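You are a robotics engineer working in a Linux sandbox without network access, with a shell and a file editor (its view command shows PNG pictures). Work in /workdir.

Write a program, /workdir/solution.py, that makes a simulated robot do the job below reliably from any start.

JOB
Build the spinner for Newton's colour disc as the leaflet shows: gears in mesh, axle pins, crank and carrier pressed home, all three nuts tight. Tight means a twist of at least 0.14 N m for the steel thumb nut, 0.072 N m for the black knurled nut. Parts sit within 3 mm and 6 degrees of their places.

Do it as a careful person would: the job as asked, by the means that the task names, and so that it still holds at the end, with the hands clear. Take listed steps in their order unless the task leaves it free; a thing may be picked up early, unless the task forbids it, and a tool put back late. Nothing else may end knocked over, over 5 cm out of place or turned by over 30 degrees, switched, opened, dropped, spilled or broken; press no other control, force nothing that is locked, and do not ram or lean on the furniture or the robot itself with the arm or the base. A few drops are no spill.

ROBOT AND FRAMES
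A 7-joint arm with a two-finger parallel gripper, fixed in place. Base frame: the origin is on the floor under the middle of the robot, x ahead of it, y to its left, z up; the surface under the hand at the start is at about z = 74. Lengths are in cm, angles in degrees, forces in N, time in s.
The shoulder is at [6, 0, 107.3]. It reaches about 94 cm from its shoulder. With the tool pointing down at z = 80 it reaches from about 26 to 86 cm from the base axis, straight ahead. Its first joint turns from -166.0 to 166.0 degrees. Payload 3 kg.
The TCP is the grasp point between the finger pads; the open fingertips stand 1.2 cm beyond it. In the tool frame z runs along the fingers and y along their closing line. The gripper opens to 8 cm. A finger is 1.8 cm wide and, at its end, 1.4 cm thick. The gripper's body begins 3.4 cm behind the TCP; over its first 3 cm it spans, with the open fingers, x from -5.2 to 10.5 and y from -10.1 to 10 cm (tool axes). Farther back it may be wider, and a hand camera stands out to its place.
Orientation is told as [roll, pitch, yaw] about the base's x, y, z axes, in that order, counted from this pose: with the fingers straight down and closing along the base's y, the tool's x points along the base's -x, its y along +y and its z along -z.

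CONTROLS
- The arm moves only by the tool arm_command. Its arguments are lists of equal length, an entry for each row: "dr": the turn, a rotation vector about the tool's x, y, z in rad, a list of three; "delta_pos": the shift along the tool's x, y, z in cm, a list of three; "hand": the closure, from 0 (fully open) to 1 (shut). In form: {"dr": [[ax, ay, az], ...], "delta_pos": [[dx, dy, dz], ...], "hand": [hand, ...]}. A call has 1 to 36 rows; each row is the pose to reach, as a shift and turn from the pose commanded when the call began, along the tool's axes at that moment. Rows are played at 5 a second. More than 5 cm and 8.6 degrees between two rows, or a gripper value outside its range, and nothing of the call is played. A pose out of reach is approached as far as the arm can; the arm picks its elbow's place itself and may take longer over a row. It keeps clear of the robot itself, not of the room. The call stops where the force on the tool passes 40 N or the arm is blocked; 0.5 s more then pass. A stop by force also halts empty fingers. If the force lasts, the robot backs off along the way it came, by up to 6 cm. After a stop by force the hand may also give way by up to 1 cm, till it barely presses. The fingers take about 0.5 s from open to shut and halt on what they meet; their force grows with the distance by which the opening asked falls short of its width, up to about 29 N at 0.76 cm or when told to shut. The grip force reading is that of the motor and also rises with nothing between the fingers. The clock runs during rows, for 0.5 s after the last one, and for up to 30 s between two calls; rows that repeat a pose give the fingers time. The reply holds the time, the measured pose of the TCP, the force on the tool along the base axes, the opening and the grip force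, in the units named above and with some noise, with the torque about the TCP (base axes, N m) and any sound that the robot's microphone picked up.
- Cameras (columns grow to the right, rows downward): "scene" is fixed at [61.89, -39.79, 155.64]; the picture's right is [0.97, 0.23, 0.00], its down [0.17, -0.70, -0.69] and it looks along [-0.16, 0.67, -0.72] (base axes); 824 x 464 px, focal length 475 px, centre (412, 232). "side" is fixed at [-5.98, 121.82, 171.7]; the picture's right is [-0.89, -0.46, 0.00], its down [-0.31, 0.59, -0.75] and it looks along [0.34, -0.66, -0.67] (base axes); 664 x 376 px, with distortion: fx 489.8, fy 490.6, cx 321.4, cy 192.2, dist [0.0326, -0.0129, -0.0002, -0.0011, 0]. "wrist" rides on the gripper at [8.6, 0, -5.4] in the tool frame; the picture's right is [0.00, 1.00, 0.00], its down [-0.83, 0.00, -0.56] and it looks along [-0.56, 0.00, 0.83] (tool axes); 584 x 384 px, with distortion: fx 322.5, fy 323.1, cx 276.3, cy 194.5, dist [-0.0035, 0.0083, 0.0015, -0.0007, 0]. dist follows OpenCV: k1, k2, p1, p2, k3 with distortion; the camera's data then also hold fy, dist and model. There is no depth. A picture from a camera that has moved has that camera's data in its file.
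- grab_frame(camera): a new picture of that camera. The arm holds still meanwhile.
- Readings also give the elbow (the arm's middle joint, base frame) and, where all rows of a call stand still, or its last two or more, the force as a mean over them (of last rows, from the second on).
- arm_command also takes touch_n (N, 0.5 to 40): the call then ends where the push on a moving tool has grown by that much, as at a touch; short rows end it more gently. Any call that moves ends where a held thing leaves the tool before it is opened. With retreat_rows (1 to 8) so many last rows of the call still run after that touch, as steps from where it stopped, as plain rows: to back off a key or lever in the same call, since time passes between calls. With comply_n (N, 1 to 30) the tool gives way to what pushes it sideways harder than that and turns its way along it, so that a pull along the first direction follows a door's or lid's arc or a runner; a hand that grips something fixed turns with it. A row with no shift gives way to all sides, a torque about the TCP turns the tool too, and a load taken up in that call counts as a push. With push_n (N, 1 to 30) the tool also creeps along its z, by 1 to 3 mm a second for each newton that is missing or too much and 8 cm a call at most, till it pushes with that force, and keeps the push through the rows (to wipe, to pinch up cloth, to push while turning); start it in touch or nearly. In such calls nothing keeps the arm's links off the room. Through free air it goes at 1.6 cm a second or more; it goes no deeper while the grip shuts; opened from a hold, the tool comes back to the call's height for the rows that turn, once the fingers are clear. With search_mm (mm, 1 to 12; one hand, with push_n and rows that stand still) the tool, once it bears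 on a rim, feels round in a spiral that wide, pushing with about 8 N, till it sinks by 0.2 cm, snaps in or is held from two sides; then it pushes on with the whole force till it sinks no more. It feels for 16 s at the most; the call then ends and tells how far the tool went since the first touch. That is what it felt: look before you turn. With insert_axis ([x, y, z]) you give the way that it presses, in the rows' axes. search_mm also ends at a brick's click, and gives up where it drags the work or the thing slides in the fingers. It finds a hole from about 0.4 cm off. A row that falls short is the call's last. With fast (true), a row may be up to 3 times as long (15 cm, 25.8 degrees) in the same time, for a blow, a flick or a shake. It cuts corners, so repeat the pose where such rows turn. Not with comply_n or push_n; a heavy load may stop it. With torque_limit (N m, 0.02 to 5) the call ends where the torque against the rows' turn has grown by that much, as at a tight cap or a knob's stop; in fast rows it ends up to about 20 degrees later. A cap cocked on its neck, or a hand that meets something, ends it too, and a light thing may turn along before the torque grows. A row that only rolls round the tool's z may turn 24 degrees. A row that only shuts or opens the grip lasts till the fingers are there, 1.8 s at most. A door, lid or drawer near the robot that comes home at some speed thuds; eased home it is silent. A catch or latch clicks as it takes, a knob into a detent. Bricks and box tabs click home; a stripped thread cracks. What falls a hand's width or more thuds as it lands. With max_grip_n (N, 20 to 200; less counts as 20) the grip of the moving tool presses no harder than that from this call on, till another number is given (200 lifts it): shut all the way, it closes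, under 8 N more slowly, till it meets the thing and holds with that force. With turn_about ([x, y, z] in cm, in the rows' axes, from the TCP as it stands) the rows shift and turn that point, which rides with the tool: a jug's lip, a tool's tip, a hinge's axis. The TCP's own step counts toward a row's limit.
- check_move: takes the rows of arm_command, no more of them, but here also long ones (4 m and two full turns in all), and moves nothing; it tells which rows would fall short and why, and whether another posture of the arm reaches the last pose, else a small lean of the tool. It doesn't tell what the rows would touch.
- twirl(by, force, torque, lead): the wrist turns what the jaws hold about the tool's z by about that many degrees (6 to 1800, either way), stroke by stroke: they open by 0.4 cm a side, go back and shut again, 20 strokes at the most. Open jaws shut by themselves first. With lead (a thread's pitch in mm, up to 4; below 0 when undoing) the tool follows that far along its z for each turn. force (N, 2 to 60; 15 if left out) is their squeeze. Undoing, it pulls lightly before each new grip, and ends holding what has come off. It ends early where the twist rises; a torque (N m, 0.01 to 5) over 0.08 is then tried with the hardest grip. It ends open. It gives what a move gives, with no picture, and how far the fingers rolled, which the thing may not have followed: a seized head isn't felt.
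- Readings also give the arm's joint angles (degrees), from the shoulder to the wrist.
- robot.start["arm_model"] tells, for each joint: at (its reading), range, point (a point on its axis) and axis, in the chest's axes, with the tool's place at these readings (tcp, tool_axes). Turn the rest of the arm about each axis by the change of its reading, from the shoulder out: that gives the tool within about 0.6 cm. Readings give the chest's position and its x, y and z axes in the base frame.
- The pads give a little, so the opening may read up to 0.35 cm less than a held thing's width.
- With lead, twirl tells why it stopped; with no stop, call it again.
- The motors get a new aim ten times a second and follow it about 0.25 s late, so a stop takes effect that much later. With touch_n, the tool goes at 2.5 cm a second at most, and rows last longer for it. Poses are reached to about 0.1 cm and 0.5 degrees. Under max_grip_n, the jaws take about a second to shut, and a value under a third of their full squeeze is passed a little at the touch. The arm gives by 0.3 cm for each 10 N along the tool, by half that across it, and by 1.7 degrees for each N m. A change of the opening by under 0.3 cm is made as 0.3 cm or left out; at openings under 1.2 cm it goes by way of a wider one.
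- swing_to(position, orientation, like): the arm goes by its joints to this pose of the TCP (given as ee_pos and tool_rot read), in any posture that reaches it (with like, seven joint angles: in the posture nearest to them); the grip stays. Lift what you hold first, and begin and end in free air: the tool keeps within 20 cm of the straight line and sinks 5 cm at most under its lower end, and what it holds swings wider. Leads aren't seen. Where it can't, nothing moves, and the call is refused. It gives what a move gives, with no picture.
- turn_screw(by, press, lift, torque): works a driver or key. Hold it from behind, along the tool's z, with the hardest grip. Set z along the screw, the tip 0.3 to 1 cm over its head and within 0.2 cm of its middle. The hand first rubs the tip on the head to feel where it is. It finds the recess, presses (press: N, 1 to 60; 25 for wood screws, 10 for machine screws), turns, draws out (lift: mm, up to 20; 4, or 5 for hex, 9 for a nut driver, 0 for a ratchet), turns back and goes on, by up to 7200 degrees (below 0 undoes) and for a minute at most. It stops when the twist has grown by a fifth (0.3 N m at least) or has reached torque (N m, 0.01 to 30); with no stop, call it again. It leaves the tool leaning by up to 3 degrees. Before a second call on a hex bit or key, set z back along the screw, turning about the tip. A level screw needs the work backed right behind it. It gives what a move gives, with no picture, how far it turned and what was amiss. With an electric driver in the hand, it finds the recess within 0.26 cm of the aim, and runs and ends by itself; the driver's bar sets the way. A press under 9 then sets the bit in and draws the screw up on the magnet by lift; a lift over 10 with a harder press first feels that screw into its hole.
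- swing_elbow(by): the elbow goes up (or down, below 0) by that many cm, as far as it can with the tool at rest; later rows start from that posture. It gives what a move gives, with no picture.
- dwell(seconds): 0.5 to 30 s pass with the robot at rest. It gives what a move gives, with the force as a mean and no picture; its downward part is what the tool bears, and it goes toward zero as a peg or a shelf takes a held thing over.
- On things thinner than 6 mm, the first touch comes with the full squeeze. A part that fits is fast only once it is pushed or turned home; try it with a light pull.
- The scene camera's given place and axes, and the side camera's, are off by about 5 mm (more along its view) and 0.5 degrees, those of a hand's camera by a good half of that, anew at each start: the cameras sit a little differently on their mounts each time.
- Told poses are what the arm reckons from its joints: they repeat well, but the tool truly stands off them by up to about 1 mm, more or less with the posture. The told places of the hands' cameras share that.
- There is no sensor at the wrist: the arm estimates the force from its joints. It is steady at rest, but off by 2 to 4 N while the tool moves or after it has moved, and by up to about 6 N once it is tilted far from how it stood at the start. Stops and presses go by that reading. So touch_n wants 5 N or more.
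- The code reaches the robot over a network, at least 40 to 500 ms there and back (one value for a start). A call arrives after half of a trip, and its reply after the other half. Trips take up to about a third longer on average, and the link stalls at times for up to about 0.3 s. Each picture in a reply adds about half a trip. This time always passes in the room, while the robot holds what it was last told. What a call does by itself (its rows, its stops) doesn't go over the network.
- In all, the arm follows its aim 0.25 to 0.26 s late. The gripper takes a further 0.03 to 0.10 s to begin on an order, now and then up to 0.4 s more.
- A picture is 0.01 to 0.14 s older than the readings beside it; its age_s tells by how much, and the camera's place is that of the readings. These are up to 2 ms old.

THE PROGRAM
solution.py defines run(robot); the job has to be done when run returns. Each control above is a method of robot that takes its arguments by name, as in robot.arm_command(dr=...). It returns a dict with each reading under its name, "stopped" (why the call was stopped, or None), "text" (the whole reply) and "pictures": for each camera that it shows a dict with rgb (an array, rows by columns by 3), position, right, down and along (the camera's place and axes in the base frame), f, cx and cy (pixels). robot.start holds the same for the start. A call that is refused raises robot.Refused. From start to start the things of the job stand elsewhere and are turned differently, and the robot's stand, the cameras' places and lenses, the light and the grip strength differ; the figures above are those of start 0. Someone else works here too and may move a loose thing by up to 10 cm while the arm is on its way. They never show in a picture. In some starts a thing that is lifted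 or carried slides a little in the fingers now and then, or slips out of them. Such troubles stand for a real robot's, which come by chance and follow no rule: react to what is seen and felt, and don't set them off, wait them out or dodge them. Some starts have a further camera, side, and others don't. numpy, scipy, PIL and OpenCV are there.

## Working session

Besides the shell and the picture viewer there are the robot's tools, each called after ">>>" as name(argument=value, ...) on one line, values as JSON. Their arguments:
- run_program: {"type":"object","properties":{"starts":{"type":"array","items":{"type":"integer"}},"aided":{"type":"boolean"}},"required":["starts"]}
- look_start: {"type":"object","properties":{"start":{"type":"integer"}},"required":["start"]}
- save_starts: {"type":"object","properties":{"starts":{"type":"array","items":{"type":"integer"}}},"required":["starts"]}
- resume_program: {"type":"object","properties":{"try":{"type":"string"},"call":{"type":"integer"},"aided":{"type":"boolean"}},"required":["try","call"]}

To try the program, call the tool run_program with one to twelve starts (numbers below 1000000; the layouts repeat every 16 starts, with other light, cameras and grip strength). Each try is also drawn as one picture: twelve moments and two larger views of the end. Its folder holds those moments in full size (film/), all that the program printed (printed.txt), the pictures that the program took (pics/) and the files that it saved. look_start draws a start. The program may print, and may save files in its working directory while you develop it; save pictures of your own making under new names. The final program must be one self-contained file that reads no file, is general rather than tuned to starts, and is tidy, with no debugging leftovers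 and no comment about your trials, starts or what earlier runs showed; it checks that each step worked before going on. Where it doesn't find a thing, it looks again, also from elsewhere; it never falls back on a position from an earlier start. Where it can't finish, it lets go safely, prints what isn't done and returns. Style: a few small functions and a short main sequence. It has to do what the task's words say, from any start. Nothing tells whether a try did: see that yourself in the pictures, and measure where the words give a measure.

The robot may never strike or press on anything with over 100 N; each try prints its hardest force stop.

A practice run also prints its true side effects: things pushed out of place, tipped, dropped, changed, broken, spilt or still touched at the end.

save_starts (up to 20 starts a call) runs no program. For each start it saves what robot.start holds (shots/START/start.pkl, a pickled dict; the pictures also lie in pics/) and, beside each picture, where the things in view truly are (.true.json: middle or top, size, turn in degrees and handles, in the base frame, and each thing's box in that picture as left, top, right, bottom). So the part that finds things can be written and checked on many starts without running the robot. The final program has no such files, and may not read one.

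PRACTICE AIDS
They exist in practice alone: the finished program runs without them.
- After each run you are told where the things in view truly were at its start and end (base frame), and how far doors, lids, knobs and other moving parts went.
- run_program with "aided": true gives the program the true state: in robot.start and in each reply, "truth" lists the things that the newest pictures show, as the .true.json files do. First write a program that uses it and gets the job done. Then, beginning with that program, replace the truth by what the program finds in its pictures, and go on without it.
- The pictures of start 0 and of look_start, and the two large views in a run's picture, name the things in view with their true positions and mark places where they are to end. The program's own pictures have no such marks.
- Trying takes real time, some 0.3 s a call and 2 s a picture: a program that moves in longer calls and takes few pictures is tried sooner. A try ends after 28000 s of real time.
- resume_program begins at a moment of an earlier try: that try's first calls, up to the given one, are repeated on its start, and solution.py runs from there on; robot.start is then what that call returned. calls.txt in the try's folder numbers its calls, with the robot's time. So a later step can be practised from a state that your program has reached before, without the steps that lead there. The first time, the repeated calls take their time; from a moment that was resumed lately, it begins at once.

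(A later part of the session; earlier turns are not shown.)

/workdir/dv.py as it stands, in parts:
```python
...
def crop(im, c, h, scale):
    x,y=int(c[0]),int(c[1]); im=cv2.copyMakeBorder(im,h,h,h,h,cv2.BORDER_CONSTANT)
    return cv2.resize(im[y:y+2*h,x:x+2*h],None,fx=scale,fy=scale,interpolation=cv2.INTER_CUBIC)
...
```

>>> run_program(starts=[193,195,196])

```text
start 193: the program ran to its end; ended at 1519 s after 704 calls; force stops 1, the hardest at 40 N; side effects: none; picture: runs/056_start193/film.png
truly, at the start (base frame, cm): spinner base middle [56.6, 41.0, 78.6], turned -121.0 degrees; pillar middle [67.8, 24.1, 78.5], turned -123.0 degrees; flanged bush middle [77.8, 17.5, 76.9], turned -123.0 degrees; pillar middle [72.8, 20.8, 78.5], turned -123.0 degrees; flanged bush middle [82.9, 14.2, 76.9], turned -123.0 degrees; orange spacer middle [26.1, 54.4, 76.7], turned -131.0 degrees; crank spindle middle [22.8, 67.3, 79.1], turned -41.0 degrees; disc spindle middle [31.0, 50.1, 79.1], turned -41.0 degrees; blue double gear middle [35.5, 56.1, 77.9], turned -41.0 degrees; yellow double gear middle [29.8, 62.5, 77.9], turned -41.0 degrees; bridge bar middle [36.8, 70.3, 77.5], turned -41.0 degrees; colour disc middle [86.0, 25.3, 77.8], turned -123.0 degrees; axle pin middle [17.1, 62.4, 78.0], turned -131.0 degrees; steel thumb nut middle [64.2, 18.7, 76.9], turned -123.0 degrees; axle pin middle [21.6, 58.4, 78.0], turned -131.0 degrees; steel thumb nut middle [69.3, 15.4, 76.9], turned -123.0 degrees
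truly, at the end (base frame, cm): spinner base middle [56.6, 41.0, 78.6], turned -121.0 degrees; pillar middle [51.0, 31.6, 79.0], turned -107.0 degrees; flanged bush middle [53.6, 35.9, 82.1], turned -126.0 degrees; pillar middle [62.3, 50.5, 79.0], turned -106.0 degrees; flanged bush middle [59.7, 46.3, 82.0], turned -121.0 degrees; orange spacer middle [57.6, 42.8, 78.4], turned -152.0 degrees; crank spindle middle [59.7, 46.3, 79.6], turned -104.0 degrees; disc spindle middle [53.5, 35.9, 79.7], turned -148.0 degrees; blue double gear middle [55.6, 39.3, 78.9], turned -59.0 degrees; yellow double gear middle [57.6, 42.8, 79.9], turned -105.0 degrees; bridge bar middle [56.6, 41.1, 81.6], turned -121.0 degrees; colour disc middle [53.6, 36.0, 85.7], turned 162.0 degrees; steel thumb nut middle [50.9, 31.6, 82.6], turned -136.0 degrees; axle pin middle [55.6, 39.3, 78.5], turned -169.0 degrees; steel thumb nut middle [62.2, 50.5, 82.6], turned -135.0 degrees; red crank middle [60.5, 47.8, 85.2], turned -118.0 degrees
At 580 s: the fingers missed their hold.
All parts are fitted and the three nuts are tight.

start 195: the program ran to its end; ended at 1258 s after 679 calls; force stops 1, the hardest at 40 N; side effects: none; picture: runs/056_start195/film.png
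truly, at the start (base frame, cm): spinner base middle [46.3, 43.3, 78.6], turned 64.0 degrees; pillar middle [55.8, 20.0, 78.5], turned -131.0 degrees; flanged bush middle [64.9, 12.1, 76.9], turned -131.0 degrees; pillar middle [60.3, 16.1, 78.5], turned -131.0 degrees; flanged bush middle [69.4, 8.2, 76.9], turned -131.0 degrees; orange spacer middle [16.4, 54.3, 76.7], turned -146.0 degrees; crank spindle middle [16.6, 67.6, 79.1], turned -56.0 degrees; disc spindle middle [20.0, 48.9, 79.1], turned -56.0 degrees; blue double gear middle [26.0, 53.5, 77.9], turned -56.0 degrees; yellow double gear middle [22.1, 61.1, 77.9], turned -56.0 degrees; bridge bar middle [30.8, 66.9, 77.5], turned -56.0 degrees; colour disc middle [74.0, 18.7, 77.8], turned -131.0 degrees; axle pin middle [9.8, 64.3, 78.0], turned -146.0 degrees; steel thumb nut middle [51.5, 15.1, 76.9], turned -131.0 degrees; axle pin middle [13.1, 59.3, 78.0], turned -146.0 degrees; steel thumb nut middle [56.1, 11.2, 76.9], turned -131.0 degrees
truly, at the end (base frame, cm): spinner base middle [46.2, 43.3, 78.6], turned 64.0 degrees; pillar middle [51.1, 53.2, 79.0], turned -108.0 degrees; pillar middle [41.4, 33.5, 79.0], turned -123.0 degrees; flanged bush middle [43.5, 37.9, 82.1], turned -116.0 degrees; orange spacer middle [45.3, 41.5, 78.4], turned 177.0 degrees; crank spindle middle [43.5, 37.9, 79.7], turned 66.0 degrees; disc spindle middle [48.9, 48.8, 79.7], turned 175.0 degrees; blue double gear middle [47.2, 45.1, 78.9], turned -71.0 degrees; yellow double gear middle [45.3, 41.5, 79.9], turned -178.0 degrees; bridge bar middle [46.2, 43.3, 81.6], turned -116.0 degrees; colour disc middle [48.9, 48.8, 85.7], turned 129.0 degrees; axle pin middle [45.3, 41.5, 78.5], turned 150.0 degrees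; steel thumb nut middle [51.1, 53.2, 82.6], turned -132.0 degrees; axle pin middle [47.1, 45.1, 78.5], turned -164.0 degrees; steel thumb nut middle [41.4, 33.4, 82.6], turned -132.0 degrees; red crank middle [42.8, 36.3, 85.2], turned 65.0 degrees
All parts are fitted and the three nuts are tight.

start 196: the program ran to its end; ended at 1863 s after 832 calls; force stops 0; side effects: none; picture: runs/056_start196/film.png
truly, at the start (base frame, cm): spinner base middle [50.7, 39.6, 78.6], turned 27.0 degrees; pillar middle [64.6, 21.9, 78.5], turned -146.0 degrees; flanged bush middle [71.3, 11.9, 76.9], turned -146.0 degrees; pillar middle [67.9, 16.9, 78.5], turned -146.0 degrees; flanged bush middle [74.6, 6.9, 76.9], turned -146.0 degrees; orange spacer middle [15.1, 54.0, 76.7], turned -140.0 degrees; crank spindle middle [13.9, 67.2, 79.1], turned -50.0 degrees; disc spindle middle [19.3, 48.9, 79.1], turned -50.0 degrees; blue double gear middle [24.7, 54.1, 77.9], turned -50.0 degrees; yellow double gear middle [20.1, 61.3, 77.9], turned -50.0 degrees; bridge bar middle [28.2, 68.0, 77.5], turned -50.0 degrees; colour disc middle [81.8, 15.9, 77.8], turned -146.0 degrees; axle pin middle [7.5, 63.2, 78.0], turned -140.0 degrees; steel thumb nut middle [59.2, 18.3, 76.9], turned -146.0 degrees; axle pin middle [11.3, 58.6, 78.0], turned -140.0 degrees; steel thumb nut middle [62.5, 13.3, 76.9], turned -146.0 degrees
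truly, at the end (base frame, cm): spinner base middle [50.7, 39.6, 78.6], turned 27.0 degrees; pillar middle [60.5, 44.7, 79.0], turned -141.0 degrees; flanged bush middle [56.0, 42.4, 82.0], turned -175.0 degrees; pillar middle [40.9, 34.6, 79.0], turned -160.0 degrees; flanged bush middle [45.2, 36.9, 82.0], turned -175.0 degrees; orange spacer middle [48.9, 38.6, 78.4], turned 177.0 degrees; crank spindle middle [45.2, 36.8, 79.6], turned -115.0 degrees; disc spindle middle [56.1, 42.4, 79.6], turned 166.0 degrees; blue double gear middle [52.4, 40.6, 78.9], turned 81.0 degrees; yellow double gear middle [48.9, 38.6, 79.9], turned -159.0 degrees; bridge bar middle [50.7, 39.6, 81.6], turned -153.0 degrees; colour disc middle [56.0, 42.4, 85.7], turned 148.0 degrees; axle pin middle [48.9, 38.7, 78.5], turned 114.0 degrees; steel thumb nut middle [60.4, 44.7, 82.6], turned -162.0 degrees; axle pin middle [52.4, 40.6, 78.5], turned -134.0 degrees; steel thumb nut middle [40.9, 34.6, 82.6], turned -176.0 degrees
At 325 s: the blue gear is not home.
At 435 s: the part could not be lifted: stopped in row 4: the held thing left the tool; the commanded pose is now the measured one.
At 557 s: the bridge is not home.
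At 638 s: the bush is not home.
At 655 s: the fingers missed their hold.
At 989 s: the bush has dropped onto its seat.
All parts are fitted and the three nuts are tight.
```

View /workdir/runs/056_start196/film.png

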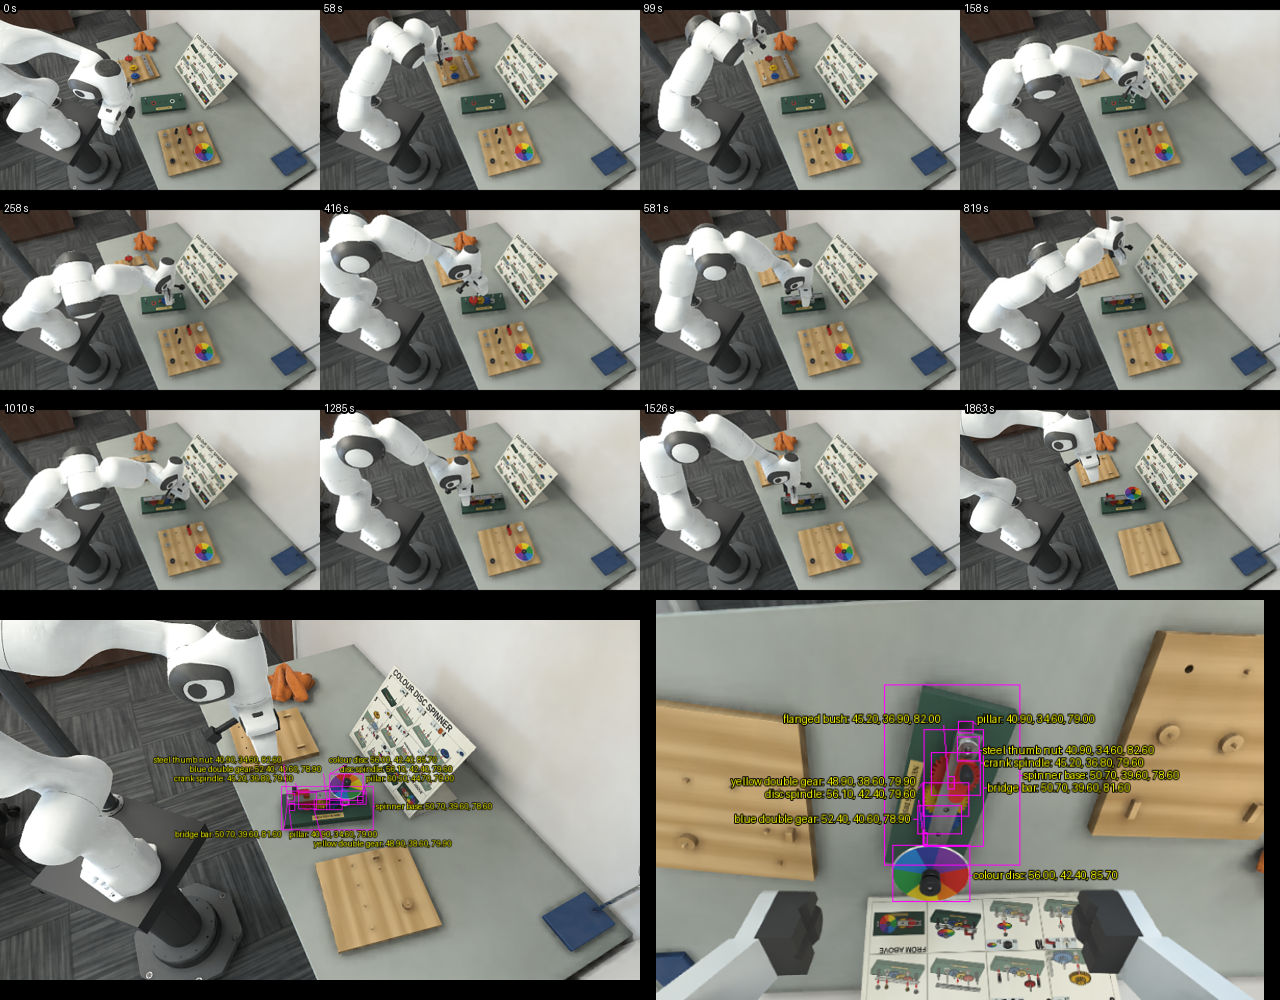

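View /workdir/runs/056_start195/film.png

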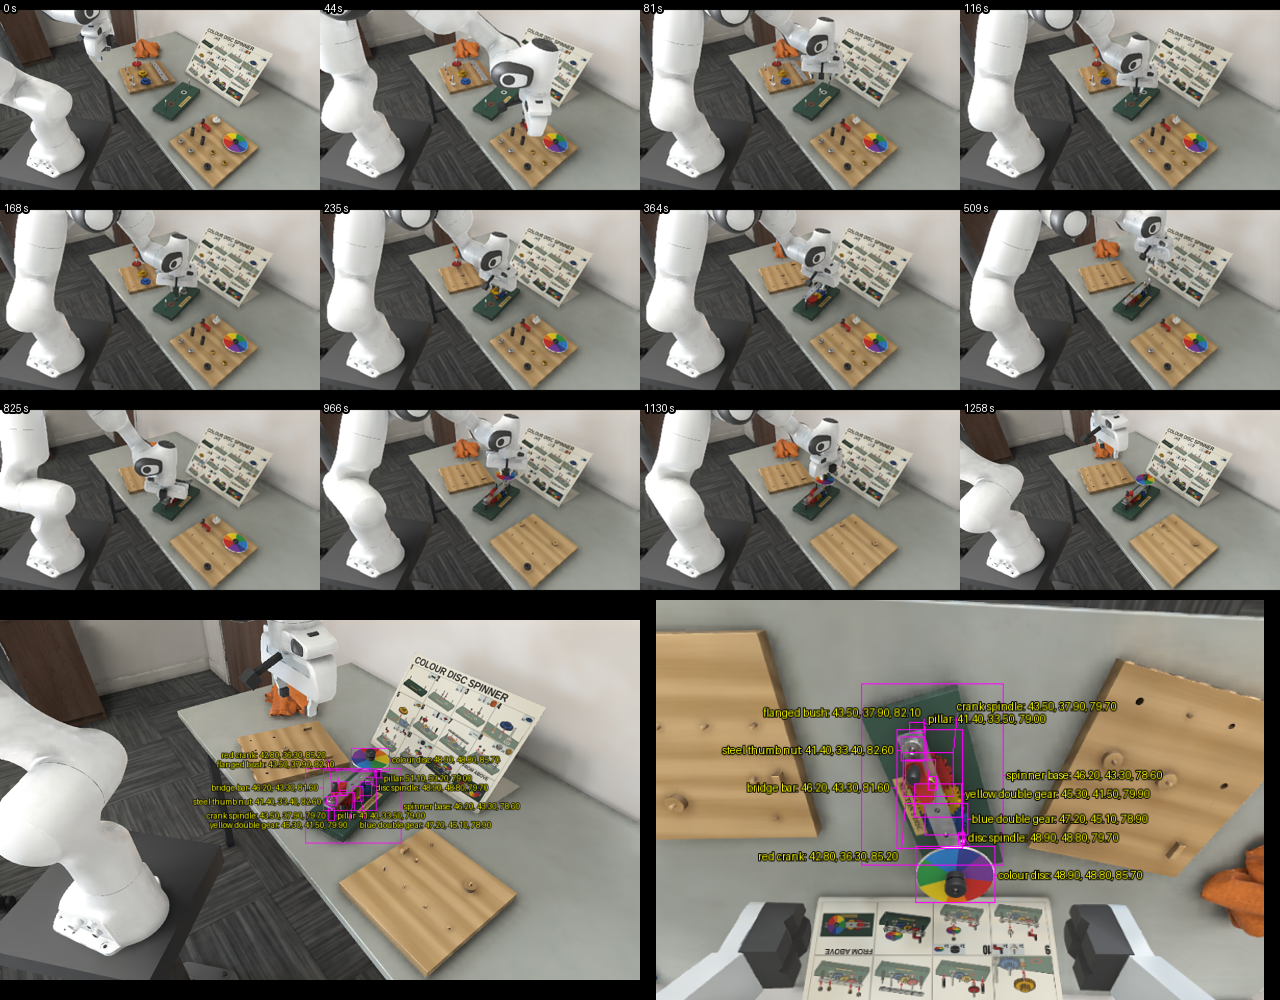

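View /workdir/runs/056_start193/film.png

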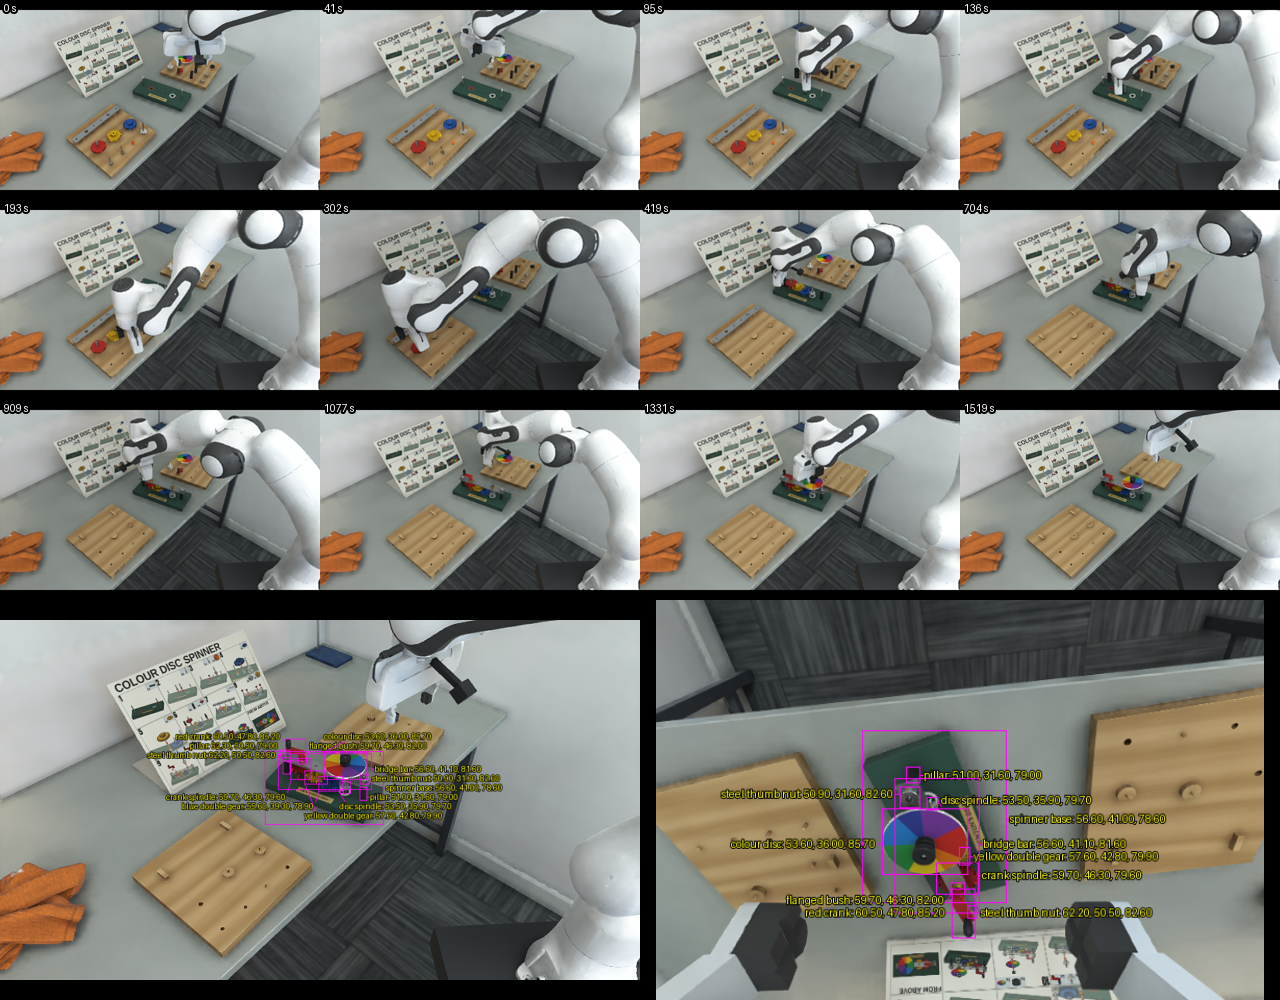

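```bash
cd /workdir; for s in 193 195 196; do echo == $s; ls -la --time-style=full-iso runs/056_start$s | head -12; grep -n -i -E "force on the tool|40 N|thud|crack" runs/056_start$s/calls.txt | head -5; done; uptime
```

```text
== 193
total 1696
drwxr-xr-x   4 agent agent    4096 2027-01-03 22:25:27.122516916 +0000 .
drwxr-xr-x 183 agent agent    4096 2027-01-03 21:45:14.222428726 +0000 ..
-rw-r--r--   1 agent agent   16909 1970-01-01 00:00:00.000000000 +0000 calls.txt
drwxr-xr-x   2 agent agent    4096 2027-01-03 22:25:27.062516914 +0000 film
-rw-r--r--   1 agent agent 1595090 1970-01-01 00:00:00.000000000 +0000 film.png
drwxr-xr-x   2 agent agent   12288 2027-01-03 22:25:00.582943380 +0000 pics
-rw-r--r--   1 agent agent      92 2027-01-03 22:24:40.842515224 +0000 printed.txt
-rw-r--r--   1 agent agent   89664 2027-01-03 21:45:13.884291648 +0000 solution.py
== 195
total 1704
drwxr-xr-x   4 agent agent    4096 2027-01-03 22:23:54.846513543 +0000 .
drwxr-xr-x 183 agent agent    4096 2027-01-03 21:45:14.222428726 +0000 ..
-rw-r--r--   1 agent agent   16198 1970-01-01 00:00:00.000000000 +0000 calls.txt
drwxr-xr-x   2 agent agent    4096 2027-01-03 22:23:54.786513541 +0000 film
-rw-r--r--   1 agent agent 1617241 1970-01-01 00:00:00.000000000 +0000 film.png
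drwxr-xr-x   2 agent agent    4096 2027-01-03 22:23:34.398395247 +0000 pics
-rw-r--r--   1 agent agent      51 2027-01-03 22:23:33.003312950 +0000 printed.txt
-rw-r--r--   1 agent agent   89664 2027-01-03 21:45:13.431463225 +0000 solution.py
== 196
total 1636
drwxr-xr-x   4 agent agent    4096 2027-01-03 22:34:26.610536634 +0000 .
drwxr-xr-x 183 agent agent    4096 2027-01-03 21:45:14.222428726 +0000 ..
-rw-r--r--   1 agent agent   19978 1970-01-01 00:00:00.000000000 +0000 calls.txt
drwxr-xr-x   2 agent agent    4096 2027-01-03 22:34:26.542536631 +0000 film
-rw-r--r--   1 agent agent 1535783 1970-01-01 00:00:00.000000000 +0000 film.png
drwxr-xr-x   2 agent agent   12288 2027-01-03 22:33:59.972480440 +0000 pics
-rw-r--r--   1 agent agent     373 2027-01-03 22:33:57.522535571 +0000 printed.txt
-rw-r--r--   1 agent agent   89664 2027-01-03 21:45:14.232708257 +0000 solution.py
 22:34:47 up 14:42,  0 users,  load average: 0.16, 0.04, 0.03
```

```bash
cd /workdir; head -5 runs/056_start193/calls.txt; for s in 193 195 196; do echo == $s; awk '{$1="";print}' runs/056_start$s/calls.txt | sed 's/[0-9.]\+//g' | sort | uniq -c; ls runs/056_start$s/film | tail -4; ls runs/056_start$s/pics | tail -6; done; grep -n -E "open\(|pickle|np\.load|imwrite|truth|start [0-9]" solution.py | head; tail -60 solution.py
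```

```text
1 4.6 s arm_command
2 5.0 s grab_frame
3 9.5 s arm_command
4 9.8 s grab_frame
5 14.4 s arm_command
== 193
    608   s arm_command
     88   s grab_frame
      8   s twirl
08_909s.png
09_1077s.png
10_1331s.png
11_1519s.png
749_wrist.json
749_wrist.png
762_wrist.json
762_wrist.png
764_wrist.json
764_wrist.png
== 195
    594   s arm_command
     78   s grab_frame
      7   s twirl
08_825s.png
09_966s.png
10_1130s.png
11_1258s.png
704_wrist.json
704_wrist.png
718_wrist.json
718_wrist.png
736_wrist.json
736_wrist.png
== 196
    702   s arm_command
    122   s grab_frame
      8   s twirl
08_1010s.png
09_1285s.png
10_1526s.png
11_1863s.png
882_wrist.json
882_wrist.png
894_wrist.json
894_wrist.png
896_wrist.json
896_wrist.png
    """Gets the hand clear after a mishap. A part that it still has as it should is kept, unless the step is to start over."""
    arm, hold = bench.arm, bench.hold
    has_something = arm.hand == 1 and arm.opening > 0.25
    if hold and (arm.holds(hold.part.width) or has_something and arm.position[2] > LOOK_Z):
        arm.move(np.r_[arm.aim[:2], max(arm.aim[2], CARRY_Z)], step=1.0)
        if start_over or not arm.holds(hold.part.width):
            set_down(bench, hold.part, *hold.frame)
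        return
    if has_something and bench.lost:
        arm.move(np.r_[arm.aim[:2], TABLE_Z + FINGERTIP], step=0.4, touch_n=7)
    for part in [hold.part] if hold else list(bench.lost) * (arm.hand == 1):
        bench.lose(part, arm.position)
    release(arm, arm.opening + 1.2)


def persist(step, bench, *what):
    """Does a step, and tries it anew after a mishap."""
    last, bench.failed = None, []
    for attempt in range(12):
        try:
            if last:
                back_off(bench, attempt % 3 == 0)
            return step(bench, *what)
        except Mishap as mishap:
            print(f"At {bench.arm.reply['time_s']:.0f} s: {mishap}.")
            last = mishap
            bench.failed.append(bench.arm.pose)
    raise Trouble(last)


def assemble(bench):
    for part in PARTS:
        if part not in bench.fitted:
            persist(fit, bench, part)
    persist(set_crank, bench)


def leave(bench):
    """Puts down what the hand still has, slides the boards back and lifts the hand clear."""
    if bench.hold or bench.arm.hand == 1:
        back_off(bench, True)
    put_back(bench)
    overview(bench.arm, bench.arm.bearing(bench.places.get(BASE, bench.arm.aim)))


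def run(robot):
    bench = Bench(robot)
    try:
        for step in (survey, calibrate, take_stock):
            persist(step, bench)
        assemble(bench)
        print("All parts are fitted and the three nuts are tight.")
    except Trouble as trouble:
        print(f"Not done: {trouble}. Still to fit:", ", ".join(part.name for part in PARTS if part not in bench.fitted) or "nothing")
    try:
        persist(leave, bench)
    except Trouble as trouble:
        print(f"The bench is not tidy: {trouble}.")
    for doubt in bench.doubts:
        print(f"Not sure: {doubt}.")
```

```bash
cd /workdir; python3 -c "
from PIL import Image
import glob
ims=[]
for s in (193,195,196):
    f=sorted(glob.glob(f'runs/056_start{s}/film/*.png'))[-1]
    im=Image.open(f).convert('RGB'); print(s,im.size)
    ims.append(im)
W,H=ims[0].size
boxes={0:(0.38,0.28,0.66,0.58),1:(0.42,0.30,0.70,0.64),2:(0.39,0.36,0.65,0.62)}
out=Image.new('RGB',(1500,760))
for i,im in enumerate(ims):
    w,h=im.size;b=boxes[i]
    out.paste(im.crop((int(b[0]*w),int(b[1]*h),int(b[2]*w),int(b[3]*h))).resize((500,360),Image.LANCZOS),(500*i,0))
for i,s in enumerate((193,195,196)):
    f=sorted(glob.glob(f'runs/056_start{s}/pics/*wrist.png'))[-1]
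    out.paste(Image.open(f).convert('RGB').resize((500,330)),(500*i,400))
out.save('end056.png')
"
```

```text
193 (640, 400)
195 (640, 400)
196 (640, 400)
```

View /workdir/end056.png

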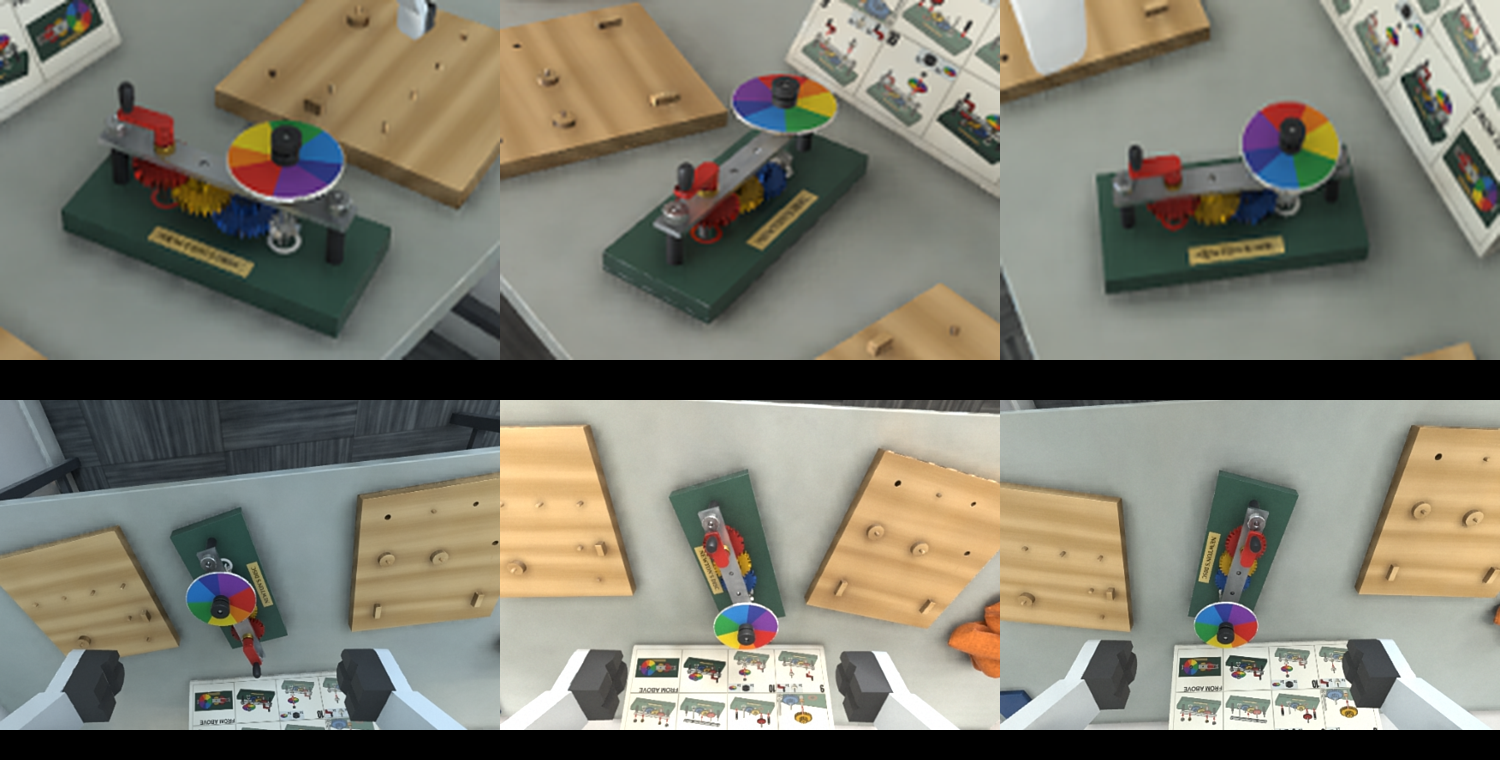

